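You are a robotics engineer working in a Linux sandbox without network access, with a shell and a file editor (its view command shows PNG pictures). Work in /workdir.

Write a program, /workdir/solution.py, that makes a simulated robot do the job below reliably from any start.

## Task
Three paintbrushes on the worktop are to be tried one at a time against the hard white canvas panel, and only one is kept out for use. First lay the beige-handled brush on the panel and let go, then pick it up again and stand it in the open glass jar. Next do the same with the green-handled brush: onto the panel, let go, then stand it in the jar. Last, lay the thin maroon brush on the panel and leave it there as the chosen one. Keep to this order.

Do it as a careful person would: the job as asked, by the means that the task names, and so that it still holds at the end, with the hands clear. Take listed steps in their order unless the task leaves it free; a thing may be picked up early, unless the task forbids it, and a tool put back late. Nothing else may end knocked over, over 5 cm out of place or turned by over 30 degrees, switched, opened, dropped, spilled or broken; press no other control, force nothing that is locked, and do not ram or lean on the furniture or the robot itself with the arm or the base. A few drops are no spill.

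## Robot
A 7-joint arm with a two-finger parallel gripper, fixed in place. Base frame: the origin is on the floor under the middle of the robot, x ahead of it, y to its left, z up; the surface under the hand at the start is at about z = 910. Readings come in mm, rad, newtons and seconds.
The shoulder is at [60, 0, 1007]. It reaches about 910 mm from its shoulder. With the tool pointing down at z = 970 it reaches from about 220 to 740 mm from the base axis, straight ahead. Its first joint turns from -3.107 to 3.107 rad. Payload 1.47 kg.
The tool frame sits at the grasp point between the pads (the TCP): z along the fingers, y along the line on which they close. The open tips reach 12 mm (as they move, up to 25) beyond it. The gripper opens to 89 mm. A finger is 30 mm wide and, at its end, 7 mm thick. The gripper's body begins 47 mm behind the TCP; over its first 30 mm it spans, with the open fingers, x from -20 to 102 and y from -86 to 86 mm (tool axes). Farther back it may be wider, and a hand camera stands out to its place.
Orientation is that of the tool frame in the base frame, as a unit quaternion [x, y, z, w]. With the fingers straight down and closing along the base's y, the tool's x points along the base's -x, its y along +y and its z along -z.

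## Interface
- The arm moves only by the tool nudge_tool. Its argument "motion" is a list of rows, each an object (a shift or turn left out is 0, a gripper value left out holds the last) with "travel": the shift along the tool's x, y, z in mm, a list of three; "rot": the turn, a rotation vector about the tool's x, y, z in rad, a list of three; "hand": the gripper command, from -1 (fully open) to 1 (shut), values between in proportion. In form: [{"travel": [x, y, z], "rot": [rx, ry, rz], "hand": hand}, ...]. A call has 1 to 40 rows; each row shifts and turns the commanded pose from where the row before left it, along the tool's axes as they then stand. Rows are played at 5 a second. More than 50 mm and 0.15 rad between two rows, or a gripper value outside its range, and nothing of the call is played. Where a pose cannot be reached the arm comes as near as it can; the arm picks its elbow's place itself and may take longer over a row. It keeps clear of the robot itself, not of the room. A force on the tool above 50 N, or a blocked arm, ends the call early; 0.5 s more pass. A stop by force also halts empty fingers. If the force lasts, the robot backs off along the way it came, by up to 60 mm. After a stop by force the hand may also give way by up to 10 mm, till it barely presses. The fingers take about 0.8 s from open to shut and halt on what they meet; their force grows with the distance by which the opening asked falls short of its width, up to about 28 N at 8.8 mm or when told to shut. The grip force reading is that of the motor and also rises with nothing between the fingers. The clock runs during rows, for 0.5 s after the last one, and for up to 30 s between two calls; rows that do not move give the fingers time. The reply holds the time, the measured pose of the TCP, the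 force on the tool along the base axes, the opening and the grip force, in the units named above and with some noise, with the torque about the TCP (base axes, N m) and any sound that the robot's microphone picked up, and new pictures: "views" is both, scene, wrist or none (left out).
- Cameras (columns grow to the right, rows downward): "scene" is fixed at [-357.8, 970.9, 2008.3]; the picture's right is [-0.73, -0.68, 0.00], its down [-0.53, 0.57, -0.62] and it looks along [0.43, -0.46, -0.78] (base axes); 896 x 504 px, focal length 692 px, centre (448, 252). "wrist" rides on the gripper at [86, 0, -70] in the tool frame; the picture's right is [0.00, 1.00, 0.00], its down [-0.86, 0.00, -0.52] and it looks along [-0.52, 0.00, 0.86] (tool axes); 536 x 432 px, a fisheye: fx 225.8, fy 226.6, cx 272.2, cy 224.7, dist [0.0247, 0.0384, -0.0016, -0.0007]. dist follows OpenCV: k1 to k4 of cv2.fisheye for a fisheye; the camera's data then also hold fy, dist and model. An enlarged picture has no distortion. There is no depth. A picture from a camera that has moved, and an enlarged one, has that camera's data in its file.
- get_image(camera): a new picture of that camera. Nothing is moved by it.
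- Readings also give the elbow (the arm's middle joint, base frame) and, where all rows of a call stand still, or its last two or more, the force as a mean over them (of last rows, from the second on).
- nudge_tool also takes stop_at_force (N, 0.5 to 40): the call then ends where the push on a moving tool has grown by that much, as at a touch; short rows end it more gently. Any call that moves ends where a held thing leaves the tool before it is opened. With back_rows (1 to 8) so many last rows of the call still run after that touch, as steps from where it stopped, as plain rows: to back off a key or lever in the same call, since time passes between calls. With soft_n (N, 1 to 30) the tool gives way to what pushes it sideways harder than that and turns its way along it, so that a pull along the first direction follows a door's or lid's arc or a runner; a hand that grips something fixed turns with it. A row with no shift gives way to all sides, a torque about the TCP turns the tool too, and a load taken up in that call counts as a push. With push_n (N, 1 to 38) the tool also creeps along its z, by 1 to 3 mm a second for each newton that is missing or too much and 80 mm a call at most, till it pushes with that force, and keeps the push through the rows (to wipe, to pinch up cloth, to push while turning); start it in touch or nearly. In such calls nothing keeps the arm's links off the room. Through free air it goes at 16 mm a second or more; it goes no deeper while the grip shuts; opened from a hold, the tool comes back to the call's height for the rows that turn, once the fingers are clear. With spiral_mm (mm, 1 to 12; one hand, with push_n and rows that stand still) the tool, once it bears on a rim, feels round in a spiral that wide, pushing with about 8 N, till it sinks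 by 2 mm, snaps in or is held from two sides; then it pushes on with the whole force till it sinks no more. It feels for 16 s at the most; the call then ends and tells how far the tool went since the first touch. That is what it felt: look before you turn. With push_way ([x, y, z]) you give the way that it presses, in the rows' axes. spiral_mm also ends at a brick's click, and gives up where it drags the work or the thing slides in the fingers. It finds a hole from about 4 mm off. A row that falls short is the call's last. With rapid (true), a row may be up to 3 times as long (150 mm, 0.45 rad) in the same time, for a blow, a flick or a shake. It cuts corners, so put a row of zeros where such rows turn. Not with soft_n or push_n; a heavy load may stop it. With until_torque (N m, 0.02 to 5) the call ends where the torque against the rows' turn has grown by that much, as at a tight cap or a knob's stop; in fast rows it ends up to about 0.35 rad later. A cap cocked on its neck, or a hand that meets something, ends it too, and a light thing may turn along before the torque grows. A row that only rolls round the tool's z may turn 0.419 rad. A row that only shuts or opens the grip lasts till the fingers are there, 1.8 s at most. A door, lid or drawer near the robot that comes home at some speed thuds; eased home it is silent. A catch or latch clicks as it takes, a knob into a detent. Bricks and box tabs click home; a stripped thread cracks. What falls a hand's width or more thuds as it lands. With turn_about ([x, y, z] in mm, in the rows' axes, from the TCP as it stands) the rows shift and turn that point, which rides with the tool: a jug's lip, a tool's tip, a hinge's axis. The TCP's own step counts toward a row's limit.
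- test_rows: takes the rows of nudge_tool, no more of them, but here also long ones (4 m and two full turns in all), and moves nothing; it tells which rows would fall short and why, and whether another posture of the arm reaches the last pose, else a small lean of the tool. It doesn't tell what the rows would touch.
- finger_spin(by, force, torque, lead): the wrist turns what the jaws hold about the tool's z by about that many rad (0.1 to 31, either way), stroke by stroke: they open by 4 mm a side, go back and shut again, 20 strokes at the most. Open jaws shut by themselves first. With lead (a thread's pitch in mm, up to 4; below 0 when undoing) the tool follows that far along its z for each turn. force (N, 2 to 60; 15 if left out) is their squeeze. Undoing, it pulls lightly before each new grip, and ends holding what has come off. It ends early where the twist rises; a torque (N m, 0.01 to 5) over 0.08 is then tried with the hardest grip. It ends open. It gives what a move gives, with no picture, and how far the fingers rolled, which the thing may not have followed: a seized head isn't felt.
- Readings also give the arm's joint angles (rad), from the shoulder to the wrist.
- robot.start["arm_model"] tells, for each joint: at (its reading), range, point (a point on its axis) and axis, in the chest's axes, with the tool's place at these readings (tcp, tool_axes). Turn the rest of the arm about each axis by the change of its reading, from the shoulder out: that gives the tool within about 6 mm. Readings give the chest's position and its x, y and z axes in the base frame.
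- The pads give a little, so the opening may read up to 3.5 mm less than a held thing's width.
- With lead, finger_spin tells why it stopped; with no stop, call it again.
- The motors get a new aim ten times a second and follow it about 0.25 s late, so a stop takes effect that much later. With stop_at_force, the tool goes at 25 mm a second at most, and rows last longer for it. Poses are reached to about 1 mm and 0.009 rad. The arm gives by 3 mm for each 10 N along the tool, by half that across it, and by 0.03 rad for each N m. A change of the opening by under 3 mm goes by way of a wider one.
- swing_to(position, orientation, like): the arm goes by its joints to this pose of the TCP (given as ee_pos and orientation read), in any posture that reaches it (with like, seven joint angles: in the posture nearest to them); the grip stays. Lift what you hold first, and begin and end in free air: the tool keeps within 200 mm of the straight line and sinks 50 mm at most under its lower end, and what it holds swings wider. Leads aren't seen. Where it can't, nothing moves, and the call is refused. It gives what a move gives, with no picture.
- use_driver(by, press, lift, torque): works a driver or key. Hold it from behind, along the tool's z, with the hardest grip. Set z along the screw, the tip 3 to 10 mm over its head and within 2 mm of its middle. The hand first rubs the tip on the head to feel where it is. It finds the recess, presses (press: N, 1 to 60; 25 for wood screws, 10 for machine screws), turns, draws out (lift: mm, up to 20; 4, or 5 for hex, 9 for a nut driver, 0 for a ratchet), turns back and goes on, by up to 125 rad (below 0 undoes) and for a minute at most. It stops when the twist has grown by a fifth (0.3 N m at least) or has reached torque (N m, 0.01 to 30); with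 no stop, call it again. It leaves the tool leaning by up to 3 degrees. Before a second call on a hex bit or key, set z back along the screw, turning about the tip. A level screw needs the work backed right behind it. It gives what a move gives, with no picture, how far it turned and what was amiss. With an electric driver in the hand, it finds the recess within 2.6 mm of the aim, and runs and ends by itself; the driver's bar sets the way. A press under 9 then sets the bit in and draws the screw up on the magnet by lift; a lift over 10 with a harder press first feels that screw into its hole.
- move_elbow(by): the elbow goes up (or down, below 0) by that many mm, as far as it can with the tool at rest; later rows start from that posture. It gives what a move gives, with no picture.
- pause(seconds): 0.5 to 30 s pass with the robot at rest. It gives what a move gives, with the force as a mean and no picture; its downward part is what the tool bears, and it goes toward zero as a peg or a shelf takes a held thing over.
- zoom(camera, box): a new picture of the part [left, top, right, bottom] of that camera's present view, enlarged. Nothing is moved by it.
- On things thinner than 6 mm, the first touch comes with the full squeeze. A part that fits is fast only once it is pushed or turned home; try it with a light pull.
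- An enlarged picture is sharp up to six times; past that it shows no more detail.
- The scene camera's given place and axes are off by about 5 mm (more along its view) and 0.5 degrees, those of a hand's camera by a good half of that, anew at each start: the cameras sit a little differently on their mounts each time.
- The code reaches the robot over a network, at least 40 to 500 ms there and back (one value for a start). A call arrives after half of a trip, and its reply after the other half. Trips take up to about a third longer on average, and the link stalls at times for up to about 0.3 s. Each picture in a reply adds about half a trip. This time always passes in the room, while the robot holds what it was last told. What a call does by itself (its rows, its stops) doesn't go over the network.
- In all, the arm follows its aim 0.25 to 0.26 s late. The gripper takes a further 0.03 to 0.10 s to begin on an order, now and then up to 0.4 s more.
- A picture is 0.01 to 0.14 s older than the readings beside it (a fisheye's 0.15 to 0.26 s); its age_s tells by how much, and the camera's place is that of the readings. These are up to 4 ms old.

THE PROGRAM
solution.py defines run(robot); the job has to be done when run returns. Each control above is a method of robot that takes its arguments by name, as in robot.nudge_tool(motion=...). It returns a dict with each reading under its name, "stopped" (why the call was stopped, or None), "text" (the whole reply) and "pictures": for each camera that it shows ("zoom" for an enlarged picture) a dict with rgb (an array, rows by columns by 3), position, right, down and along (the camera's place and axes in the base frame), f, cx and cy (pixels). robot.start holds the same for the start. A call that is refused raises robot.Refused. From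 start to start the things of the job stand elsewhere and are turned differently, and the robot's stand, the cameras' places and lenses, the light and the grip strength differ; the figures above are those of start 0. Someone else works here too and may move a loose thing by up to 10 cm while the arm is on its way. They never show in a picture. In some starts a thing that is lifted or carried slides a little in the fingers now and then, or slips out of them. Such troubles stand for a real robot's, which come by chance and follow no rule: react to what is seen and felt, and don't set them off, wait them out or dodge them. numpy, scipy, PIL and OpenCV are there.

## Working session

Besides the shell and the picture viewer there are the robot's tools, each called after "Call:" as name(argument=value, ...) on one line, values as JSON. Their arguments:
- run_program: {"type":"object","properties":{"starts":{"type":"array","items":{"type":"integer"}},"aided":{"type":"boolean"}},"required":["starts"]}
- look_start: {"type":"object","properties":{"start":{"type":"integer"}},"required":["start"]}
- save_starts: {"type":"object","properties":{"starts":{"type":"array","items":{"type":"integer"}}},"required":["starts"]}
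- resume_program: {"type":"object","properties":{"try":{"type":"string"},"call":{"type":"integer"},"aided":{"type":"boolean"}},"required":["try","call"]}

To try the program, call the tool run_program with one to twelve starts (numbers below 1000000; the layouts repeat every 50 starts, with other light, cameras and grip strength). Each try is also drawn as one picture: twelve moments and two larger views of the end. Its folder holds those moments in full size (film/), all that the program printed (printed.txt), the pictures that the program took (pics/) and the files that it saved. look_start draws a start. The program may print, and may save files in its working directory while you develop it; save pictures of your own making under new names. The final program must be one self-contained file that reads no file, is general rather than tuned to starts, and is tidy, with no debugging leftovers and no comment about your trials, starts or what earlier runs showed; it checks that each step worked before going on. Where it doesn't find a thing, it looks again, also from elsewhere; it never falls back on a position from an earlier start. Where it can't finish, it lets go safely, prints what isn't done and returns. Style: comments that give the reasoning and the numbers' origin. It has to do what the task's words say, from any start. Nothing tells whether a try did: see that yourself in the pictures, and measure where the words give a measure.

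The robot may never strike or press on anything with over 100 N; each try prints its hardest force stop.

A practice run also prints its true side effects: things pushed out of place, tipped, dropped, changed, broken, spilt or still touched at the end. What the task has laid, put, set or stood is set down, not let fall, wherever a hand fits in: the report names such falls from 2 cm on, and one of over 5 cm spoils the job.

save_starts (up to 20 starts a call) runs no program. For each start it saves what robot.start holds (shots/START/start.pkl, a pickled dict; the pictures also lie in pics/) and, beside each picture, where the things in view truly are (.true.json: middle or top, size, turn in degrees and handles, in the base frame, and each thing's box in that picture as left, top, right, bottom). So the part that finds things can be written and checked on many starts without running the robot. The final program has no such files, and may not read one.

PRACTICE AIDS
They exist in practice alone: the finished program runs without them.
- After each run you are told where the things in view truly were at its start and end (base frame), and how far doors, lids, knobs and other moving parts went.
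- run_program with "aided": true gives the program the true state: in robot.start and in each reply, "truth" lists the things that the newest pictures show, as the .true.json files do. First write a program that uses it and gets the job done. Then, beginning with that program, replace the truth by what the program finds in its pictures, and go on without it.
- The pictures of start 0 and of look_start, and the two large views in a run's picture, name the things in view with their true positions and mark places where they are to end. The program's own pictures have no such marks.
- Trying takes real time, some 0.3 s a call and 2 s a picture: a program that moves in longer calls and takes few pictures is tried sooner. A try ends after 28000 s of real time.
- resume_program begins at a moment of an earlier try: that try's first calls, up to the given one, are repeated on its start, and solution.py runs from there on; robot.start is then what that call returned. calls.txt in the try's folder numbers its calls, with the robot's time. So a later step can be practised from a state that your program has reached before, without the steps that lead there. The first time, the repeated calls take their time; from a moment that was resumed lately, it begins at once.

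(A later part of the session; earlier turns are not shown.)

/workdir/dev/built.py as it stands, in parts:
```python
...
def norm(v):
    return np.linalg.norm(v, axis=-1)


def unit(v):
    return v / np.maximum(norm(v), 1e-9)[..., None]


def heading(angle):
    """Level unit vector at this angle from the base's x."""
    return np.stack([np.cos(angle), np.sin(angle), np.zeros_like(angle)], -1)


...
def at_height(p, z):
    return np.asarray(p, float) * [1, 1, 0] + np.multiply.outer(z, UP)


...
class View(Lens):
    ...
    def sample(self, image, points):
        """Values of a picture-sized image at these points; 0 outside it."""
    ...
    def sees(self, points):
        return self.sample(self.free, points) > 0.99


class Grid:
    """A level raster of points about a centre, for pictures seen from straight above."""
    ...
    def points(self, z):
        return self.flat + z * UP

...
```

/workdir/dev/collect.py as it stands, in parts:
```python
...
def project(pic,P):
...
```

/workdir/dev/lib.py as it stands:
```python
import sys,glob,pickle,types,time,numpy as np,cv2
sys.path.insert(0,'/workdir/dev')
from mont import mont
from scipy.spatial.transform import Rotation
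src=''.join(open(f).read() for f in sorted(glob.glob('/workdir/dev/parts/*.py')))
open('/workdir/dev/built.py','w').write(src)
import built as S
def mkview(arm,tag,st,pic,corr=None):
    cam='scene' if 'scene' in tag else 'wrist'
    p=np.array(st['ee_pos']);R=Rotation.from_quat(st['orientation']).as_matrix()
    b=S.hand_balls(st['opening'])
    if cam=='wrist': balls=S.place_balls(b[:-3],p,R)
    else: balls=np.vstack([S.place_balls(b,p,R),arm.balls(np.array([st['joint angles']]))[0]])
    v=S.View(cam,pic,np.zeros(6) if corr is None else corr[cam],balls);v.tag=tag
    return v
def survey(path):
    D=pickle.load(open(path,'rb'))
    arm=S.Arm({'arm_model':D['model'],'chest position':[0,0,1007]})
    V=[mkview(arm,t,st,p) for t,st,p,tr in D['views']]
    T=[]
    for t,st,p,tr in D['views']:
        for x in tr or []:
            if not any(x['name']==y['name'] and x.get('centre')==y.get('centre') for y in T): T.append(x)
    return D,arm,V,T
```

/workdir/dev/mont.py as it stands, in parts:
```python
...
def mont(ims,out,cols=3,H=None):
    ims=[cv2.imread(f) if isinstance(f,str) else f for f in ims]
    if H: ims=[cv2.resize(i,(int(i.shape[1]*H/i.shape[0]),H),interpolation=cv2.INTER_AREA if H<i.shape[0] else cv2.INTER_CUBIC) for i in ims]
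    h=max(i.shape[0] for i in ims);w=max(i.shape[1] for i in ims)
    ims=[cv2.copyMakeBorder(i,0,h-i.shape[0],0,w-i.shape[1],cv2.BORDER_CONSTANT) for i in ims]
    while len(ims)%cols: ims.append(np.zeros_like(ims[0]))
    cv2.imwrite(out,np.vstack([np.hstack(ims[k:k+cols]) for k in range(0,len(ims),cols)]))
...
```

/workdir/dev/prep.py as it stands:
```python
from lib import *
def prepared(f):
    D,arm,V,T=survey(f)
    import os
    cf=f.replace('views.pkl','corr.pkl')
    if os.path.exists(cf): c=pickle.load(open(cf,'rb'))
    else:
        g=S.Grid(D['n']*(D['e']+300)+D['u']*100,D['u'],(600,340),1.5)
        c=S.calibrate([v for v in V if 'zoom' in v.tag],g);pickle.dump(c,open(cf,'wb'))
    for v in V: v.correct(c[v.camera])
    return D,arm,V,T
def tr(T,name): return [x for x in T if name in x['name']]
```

```bash
cd /workdir/dev; cat > t11.py <<'E'
from prep import *
for s in (0,):
    D,arm,V,T=prepared(f'/workdir/runs/006_start{s}/views.pkl')
    print([v.tag for v in V])
    for x in T: print(x)
    mont([v.data['rgb'][...,::-1] for v in V if v.tag=='close'],'m.png',3,536)
    mont([v.data['rgb'][...,::-1] for v in V if v.tag=='zoom'],'m2.png',3,536)
E
python t11.py
```

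```text
['start_scene', 'start_fish', 'scene_zoom', 'scene_zoom', 'start_zoom', 'fish', 'zoom', 'fish', 'zoom', 'fish', 'zoom', 'fish', 'zoom', 'fish', 'zoom', 'close', 'close', 'close', 'close']
{'name': 'flat paintbrush', 'centre': [91.0, 490.0, 917.0], 'size': [240.0, 22.0, 14.0], 'yaw': 130.0, 'tilt': 0, 'foot_top_z': [909.0, 925.0]}
{'name': 'small canvas panel', 'centre': [304.0, 317.0, 912.0], 'size': [127.0, 178.0, 4.0], 'yaw': -154.0, 'tilt': 0, 'foot_top_z': [910.0, 914.0]}
{'name': 'brush jar', 'top': [319.0, 538.0, 914.0], 'size': [49.0, 49.0], 'yaw': 53.0}
{'name': 'flat paintbrush', 'centre': [116.0, 579.0, 917.0], 'size': [240.0, 22.0, 14.0], 'yaw': 126.0, 'tilt': 0, 'foot_top_z': [909.0, 925.0]}
{'name': 'short maroon paintbrush', 'centre': [484.0, 439.0, 914.0], 'size': [200.0, 9.0, 9.0], 'yaw': 174.0, 'tilt': 1, 'foot_top_z': [908.0, 921.0]}
{'name': 'rubber stamp', 'centre': [426.0, 108.0, 949.0], 'size': [62.0, 32.0, 78.0], 'yaw': -45.0, 'tilt': 0, 'foot_top_z': [910.0, 988.0], 'handles': [[426.0, 108.0, 971.0]]}
{'name': 'ink pad', 'centre': [515.0, 203.0, 918.0], 'size': [110.0, 144.0, 16.0], 'yaw': -45.0, 'tilt': 0, 'foot_top_z': [910.0, 926.0]}
{'name': 'green paint pump head', 'centre': [662.0, 400.0, 1095.0], 'moves': 'slides', 'axis': [0.0, 0.0, -1.0], 'now': -0.0, 'shut_open': [0.0, 20.0]}
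{'name': 'green paint pump', 'centre': [677.0, 415.0, 988.0], 'size': [88.0, 88.0, 157.0], 'yaw': -45.0, 'tilt': 0, 'foot_top_z': [910.0, 1067.0]}
{'name': 'mixing cup', 'centre': [625.0, 540.0, 936.0], 'size': [62.0, 60.0, 52.0], 'yaw': 135.0, 'tilt': 0, 'foot_top_z': [910.0, 962.0]}
{'name': 'mixing cup', 'centre': [514.0, 578.0, 936.0], 'size': [62.0, 60.0, 52.0], 'yaw': 135.0, 'tilt': 0, 'foot_top_z': [910.0, 962.0]}
{'name': 'cream paint bottle', 'centre': [533.0, 561.0, 1478.0], 'size': [46.0, 46.0, 135.0], 'yaw': -36.0, 'tilt': 0, 'foot_top_z': [1410.0, 1545.0]}
{'name': 'glass jar', 'centre': [319.0, 538.0, 961.0], 'size': [72.0, 72.0, 103.0], 'yaw': 53.0, 'tilt': 0, 'foot_top_z': [910.0, 1013.0]}
{'name': 'water mister trigger', 'centre': [387.0, 671.0, 1090.0], 'handles': [[391.0, 676.0, 1085.0]], 'moves': 'turns', 'axis': [-0.82, 0.57, 0.0], 'pivot': [385.0, 667.0, 1113.0], 'now': -0.0, 'shut_open': [0.0, 20.0]}
{'name': 'water mister', 'centre': [370.0, 646.0, 1022.0], 'size': [99.0, 52.0, 225.0], 'yaw': -125.0, 'tilt': 0, 'foot_top_z': [910.0, 1135.0]}
{'name': 'dark blue paint bottle', 'centre': [454.0, 624.0, 1476.0], 'size': [46.0, 46.0, 133.0], 'yaw': -61.0, 'tilt': 0, 'foot_top_z': [1410.0, 1543.0]}
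{'name': 'sky blue paint bottle', 'centre': [379.0, 708.0, 1478.0], 'size': [46.0, 46.0, 135.0], 'yaw': -11.0, 'tilt': 0, 'foot_top_z': [1410.0, 1545.0]}
{'name': 'pink paint bottle', 'centre': [331.0, 748.0, 1478.0], 'size': [46.0, 46.0, 135.0], 'yaw': -70.0, 'tilt': 0, 'foot_top_z': [1410.0, 1545.0]}
{'name': 'lid', 'centre': [283.0, 778.0, 917.0], 'size': [61.0, 61.0, 14.0], 'yaw': 135.0, 'tilt': 0, 'foot_top_z': [910.0, 924.0]}
{'name': 'violet paint bottle', 'centre': [259.0, 822.0, 1478.0], 'size': [46.0, 46.0, 135.0], 'yaw': -67.0, 'tilt': 0, 'foot_top_z': [1410.0, 1545.0]}
{'name': 'brown paint bottle', 'centre': [221.0, 865.0, 1478.0], 'size': [46.0, 46.0, 135.0], 'yaw': -38.0, 'tilt': 0, 'foot_top_z': [1410.0, 1545.0]}
{'name': 'tap spout', 'centre': [4.0, 1057.0, 1182.0], 'handles': [[-76.0, 978.0, 1146.0]], 'moves': 'turns', 'axis': [0.0, 0.0, 1.0], 'pivot': [59.0, 1112.0, 1002.0], 'now': 0.0, 'shut_open': [0.0, 60.0]}
```

View /workdir/dev/m.png

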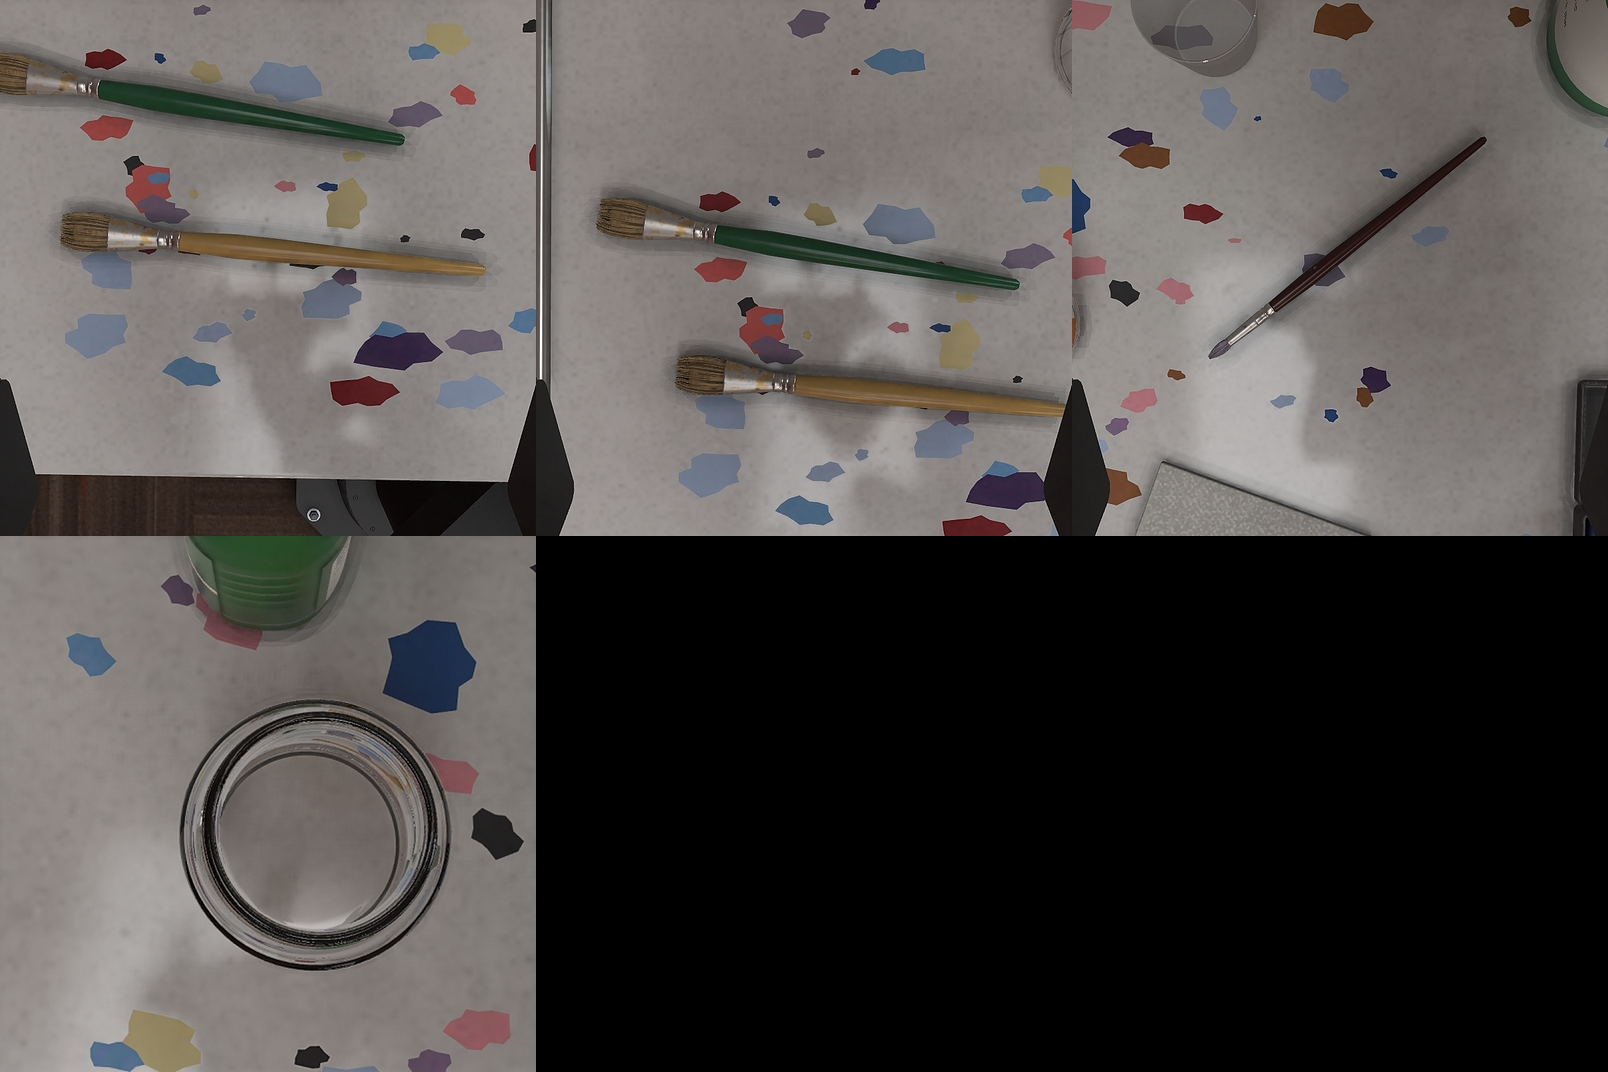

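View /workdir/dev/m2.png

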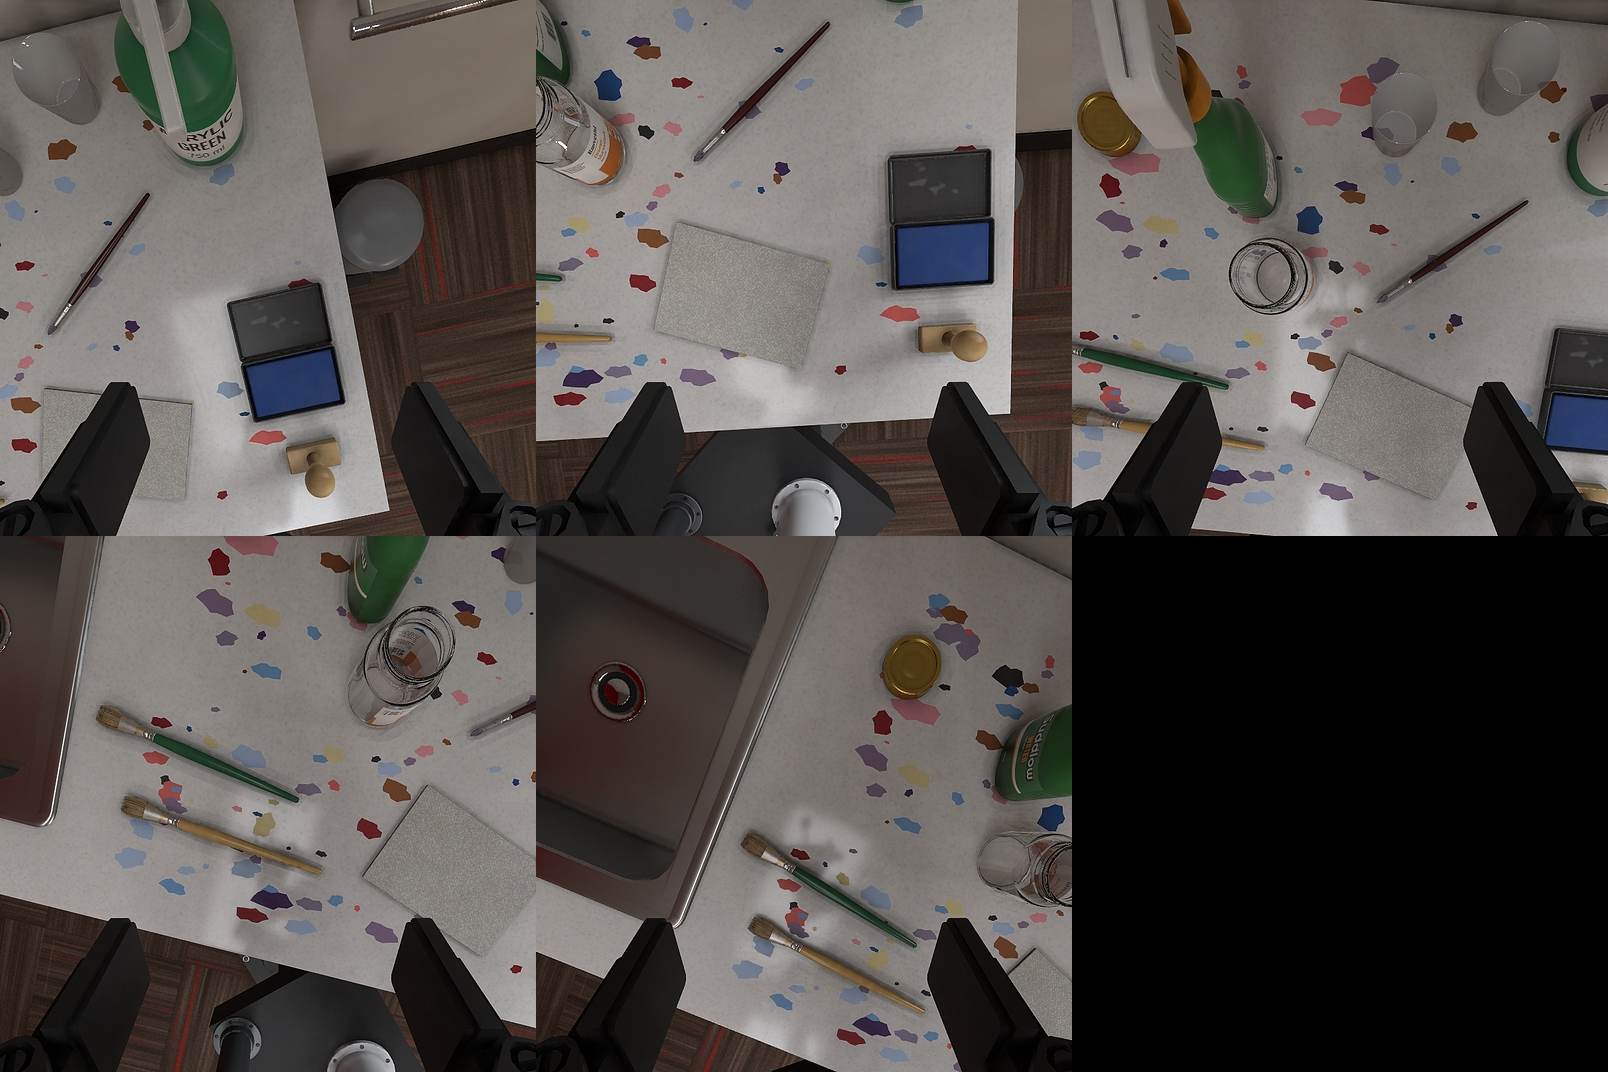

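```bash
cd /workdir/dev; cat > t12.py <<'E'
from prep import *
ims=[]
for s in (0,7,9,51,62):
    D,arm,V,T=prepared(f'/workdir/runs/006_start{s}/views.pkl')
    for b in tr(T,'paintbrush'):
        c=np.array(b['centre']);d=S.heading(np.radians(b['yaw']))
        g=S.Grid(c,d,(135,18),0.2)
        best=min([v for v in V if v.tag=='close'] or [v for v in V if v.tag=='zoom'],key=lambda v:S.norm(v.project(c)-v.centre))
        im=best.sample(best.rgb,g.points(c[2]))[...,::-1].astype(np.uint8).copy()
        for k in range(-130,131,10): cv2.line(im,(int((k+135)*5),0),(int((k+135)*5),12 if k%50 else 30),(0,0,255),1)
        for k in range(-15,16,5): cv2.line(im,(0,int((k+18)*5)),(15,int((k+18)*5)),(0,0,255),1)
        if s in (0,9,62): ims.append(im)
mont(ims,'m.png',1)
E
python t12.py
```

```text
(no output)
```

View /workdir/dev/m.png

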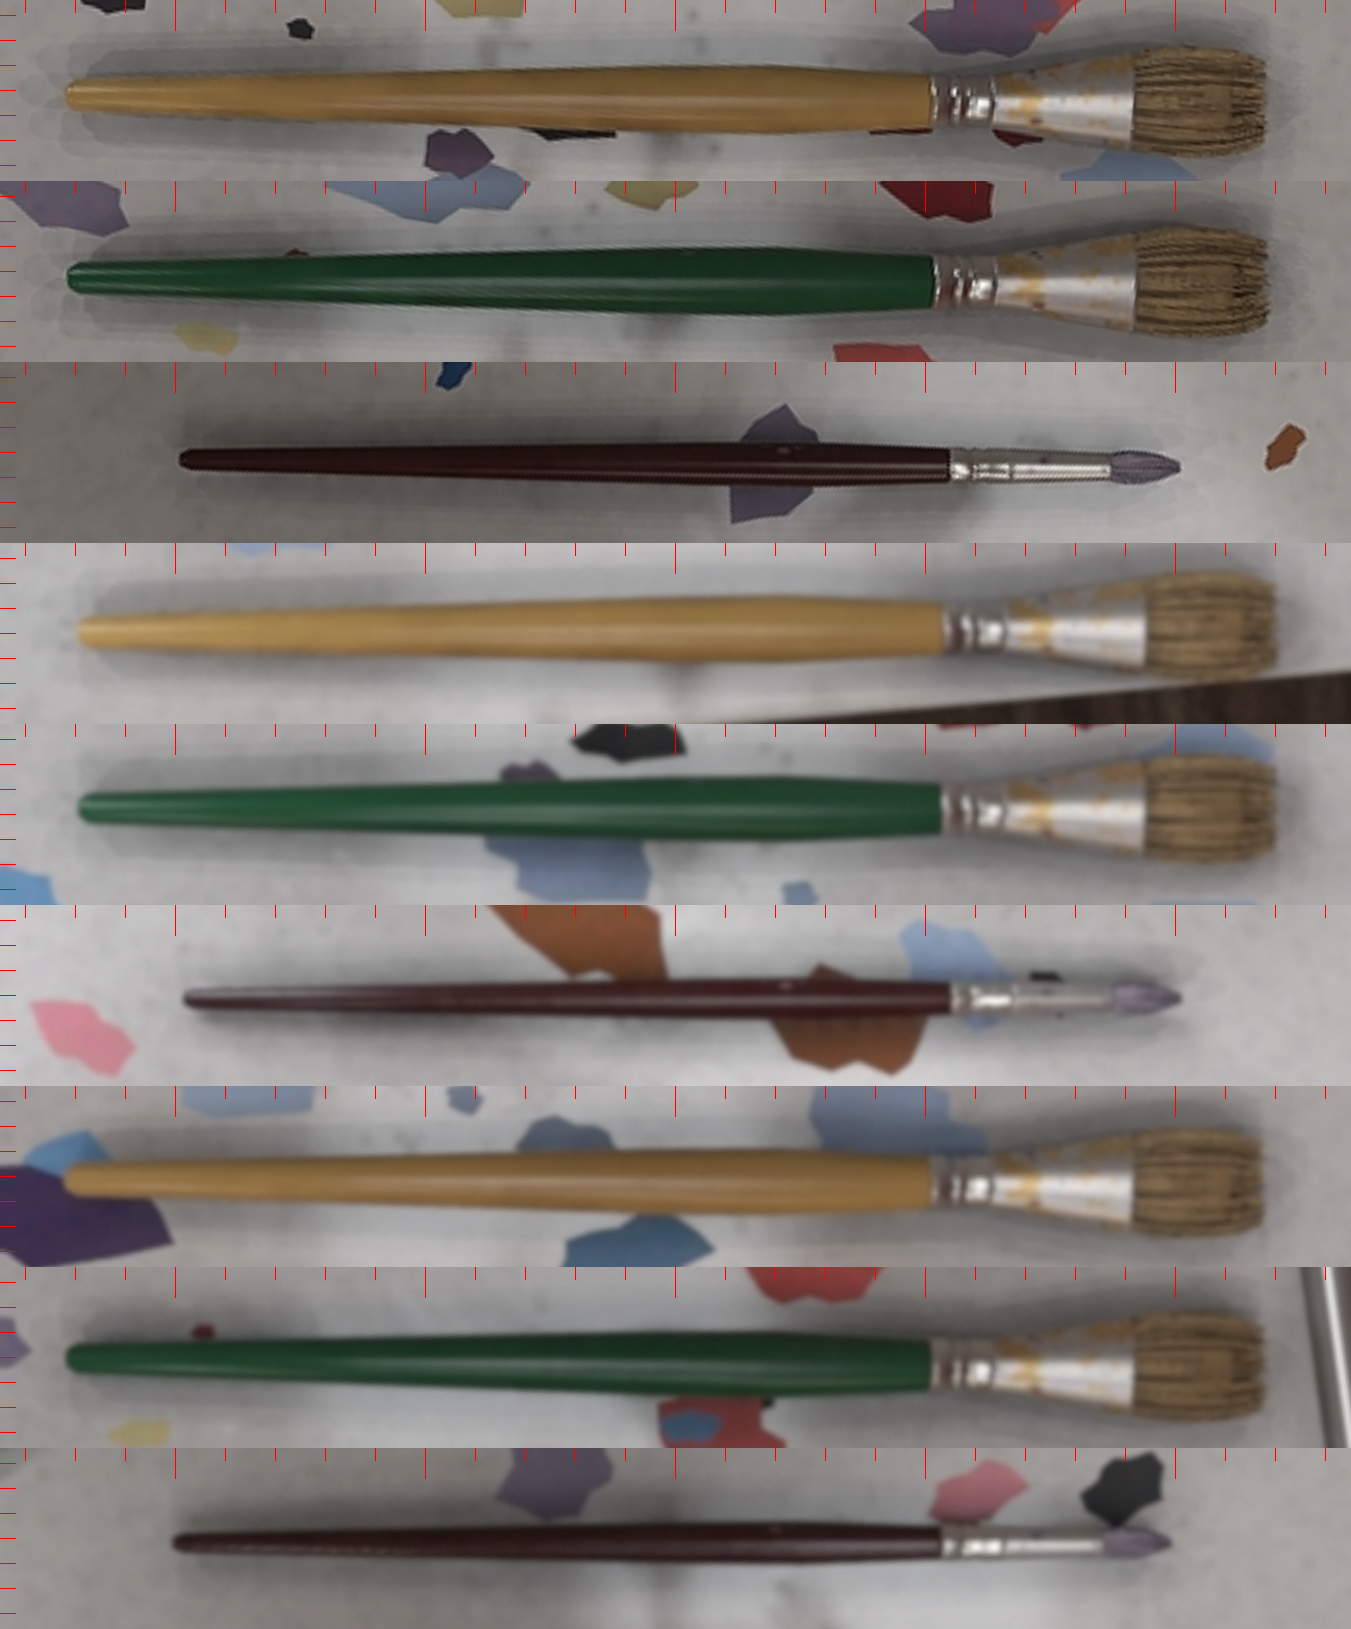

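```bash
cd /workdir/dev; cat > t13.py <<'E'
from prep import *
def white(v):
    px=v.rgb[::4,::4][v.free[::4,::4]>.99];g=px.min(1)
    lo,hi=np.percentile(g,(65,92));return np.median(px[(g>=lo)&(g<=hi)],0)
def hsv(c):
    a=(c[...,0]-c[...,1]);b=(c[...,0]+c[...,1])/2-c[...,2]
    x=c[...,0]-(c[...,1]+c[...,2])/2;y=(c[...,1]-c[...,2])*.866
    return np.degrees(np.arctan2(y,x)),np.hypot(x,y),c.mean(-1)
for f in sorted(glob.glob('/workdir/runs/006*/views.pkl'))+[f'/workdir/runs/005_start{s}/views.pkl' for s in (2,6,17,19)]:
    D,arm,V,T=prepared(f)
    names=[x['name'] for x in T]
    dup=[n for n in set(names) if names.count(n)>(2 if n in('flat paintbrush','mixing cup') else 1) and 'bottle' not in n]
    out=f.split('/')[-2][4:]+(str(dup) if dup else '')
    for tag in('zoom','scene_zoom'):
        res=[]
        for b in tr(T,'paintbrush'):
            c=np.array(b['centre']);d=S.heading(np.radians(b['yaw']))
            P=c+np.arange(-70,45,4.)[:,None]*d
            cols=[np.log((v.sample(v.rgb,P)+8)/(white(v)+8))[v.sees(P)] for v in V if v.tag==tag]
            cols=np.vstack(cols)
            if len(cols)<5: continue
            h,s,l=[np.median(x) for x in hsv(cols)];res.append((round(h),s,l))
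        out+='\n   %-10s w=%s '%(tag,np.mean([white(v) for v in V if v.tag==tag],0).round())+' | '.join('%4d %.2f %5.2f'%r for r in sorted(res))
    print(out)
E
python t13.py
```

```text
start0
   zoom       w=[141. 136. 133.]    4 0.48 -1.54 |   43 0.59 -0.48 |  147 0.52 -1.20
   scene_zoom w=[138. 136. 140.]    1 0.46 -1.66 |   42 0.58 -0.40 |  150 0.55 -1.15
start51['lid']
   zoom       w=[216. 215. 220.]    0 0.34 -1.22 |   42 0.56 -0.43 |  148 0.41 -0.92
   scene_zoom w=[173. 164. 162.]    3 0.54 -1.44 |   43 0.64 -0.35 |  144 0.53 -1.07
start53
   zoom       w=[151. 149. 144.]    0 0.35 -1.15 |   42 0.56 -0.45 |  148 0.46 -1.08
   scene_zoom w=[146. 138. 129.]  -13 0.19 -0.95 |   42 0.61 -0.52 |  150 0.45 -1.00
start55
   zoom       w=[139. 141. 144.]    0 0.34 -1.17 |   42 0.56 -0.47 |  148 0.33 -0.93
   scene_zoom w=[148. 151. 150.]    1 0.39 -1.24 |   42 0.59 -0.36 |  147 0.55 -1.21
start61
   zoom       w=[189. 178. 170.]   -1 0.31 -1.10 |   42 0.54 -0.38 |  148 0.48 -1.05
   scene_zoom w=[182. 186. 184.]    5 0.31 -1.16 |   43 0.60 -0.41 |  146 0.44 -0.99
start62
   zoom       w=[166. 161. 159.]    0 0.31 -1.25 |   41 0.56 -0.51 |  146 0.44 -1.06
   scene_zoom w=[146. 142. 140.]    1 0.43 -1.32 |   41 0.61 -0.40 |  147 0.51 -1.05
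start63
   zoom       w=[161. 139. 129.]    4 0.34 -1.27 |   42 0.57 -0.41 |  145 0.43 -1.09
   scene_zoom w=[174. 168. 167.]    4 0.64 -1.53 |   42 0.59 -0.33 |  144 0.55 -1.19
start65
   zoom       w=[154. 157. 165.]   -1 0.30 -1.31 |   41 0.57 -0.51 |  149 0.49 -1.08
   scene_zoom w=[130. 144. 158.]   -1 0.52 -1.51 |   41 0.64 -0.44 |  148 0.60 -1.16
start7
   zoom       w=[146. 143. 136.]    2 0.44 -1.35 |   42 0.60 -0.62 |  148 0.49 -1.10
   scene_zoom w=[141. 142. 138.]    4 0.58 -1.53 |   42 0.61 -0.37 |  145 0.57 -1.16
start9
   zoom       w=[171. 169. 169.]   -4 0.21 -0.99 |   42 0.56 -0.33 |  147 0.45 -0.89
   scene_zoom w=[154. 146. 143.]    2 0.65 -1.49 |   42 0.64 -0.38 |  147 0.60 -1.09
start2
   zoom       w=[148. 145. 140.]    1 0.27 -1.11 |   43 0.57 -0.29 |  147 0.51 -1.08
   scene_zoom w=[149. 142. 133.]   -2 0.14 -0.54 |   43 0.60 -0.30 |  148 0.52 -1.09
start6
   zoom       w=[144. 151. 152.]   -1 0.20 -1.05 |   40 0.49 -0.37 |  147 0.47 -1.01
   scene_zoom w=[155. 158. 154.]    3 0.55 -1.33 |   42 0.52 -0.35 |  146 0.55 -1.16
start17
   zoom       w=[245. 234. 222.]    3 0.37 -1.35 |   41 0.58 -0.55 |  143 0.46 -1.10
   scene_zoom w=[205. 197. 191.]  -13 0.17 -0.86 |   43 0.60 -0.58 |  145 0.51 -1.31
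start19
   zoom       w=[166. 146. 141.]    0 0.28 -1.22 |   43 0.46 -0.23 |  146 0.43 -1.01
   scene_zoom w=[175. 181. 197.]    4 0.30 -1.41 |   41 0.49 -0.35 |  155 0.49 -1.10
```

```bash
cd /workdir/dev; cat > t14.py <<'E'
from prep import *
D,arm,V,T=prepared('/workdir/runs/006_start51/views.pkl')
for t,st,p,x in D['views']:
    print(t,st['time_s'],st['ee_pos'],[y['centre'] for y in x or [] if y['name']=='lid'])
# side views of mister, pump, jar, cup, stamp: rectified on the upright plane facing each camera
ims=[]
for s in (0,7):
  D,arm,V,T=prepared(f'/workdir/runs/006_start{s}/views.pkl')
  for name in ('water mister','green paint pump','glass jar','mixing cup','rubber stamp'):
    b=[x for x in T if x['name']==name][0];c=np.array(b['centre'])
    vs=[v for v in V if v.tag=='scene_zoom']
    v=min(vs,key=lambda v:S.norm(v.project(c)-v.centre))
    r=S.unit(np.cross(c-v.position,S.UP))
    a,z=np.meshgrid(np.arange(-80,80,.5),np.arange(1170,870,-.5))
    P=S.at_height(c,0.)+a[...,None]*r+z[...,None]*S.UP
    im=v.sample(v.rgb,P)[...,::-1].astype(np.uint8).copy()
    for k in range(880,1170,10): cv2.line(im,(0,(1170-k)*2),(20 if k%50==0 else 8,(1170-k)*2),(0,0,255),1)
    ims.append(im)
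mont(ims,'m.png',5)
E
python t14.py
```

```text
start_scene 0.0 [-7.2, 462.6, 1156.4] []
start_fish 0.0 [-7.2, 462.6, 1156.4] []
scene_zoom 0.0 [-7.2, 462.6, 1156.4] []
scene_zoom 0.0 [-7.2, 462.6, 1156.4] []
start_zoom 0.0 [-7.2, 462.6, 1156.4] []
fish 5.9 [564.2, 245.2, 1190.3] [[741.0, 416.0, 1538.0]]
zoom 5.9 [564.2, 245.2, 1190.3] [[741.0, 416.0, 1538.0]]
fish 9.4 [364.0, 251.2, 1190.2] []
zoom 9.4 [364.0, 251.2, 1190.2] []
fish 12.9 [378.9, 465.0, 1190.0] []
zoom 12.9 [378.9, 465.0, 1190.0] []
fish 15.3 [164.2, 457.7, 1190.4] []
zoom 15.3 [164.2, 457.7, 1190.4] []
fish 18.4 [150.5, 644.2, 1190.1] [[354.0, 778.0, 917.0]]
zoom 18.4 [150.5, 644.2, 1190.1] [[354.0, 778.0, 917.0]]
close 22.6 [111.6, 362.4, 1170.4] []
close 25.2 [246.9, 473.9, 1170.3] [[354.0, 778.0, 917.0]]
close 27.8 [480.2, 386.5, 1170.4] []
```

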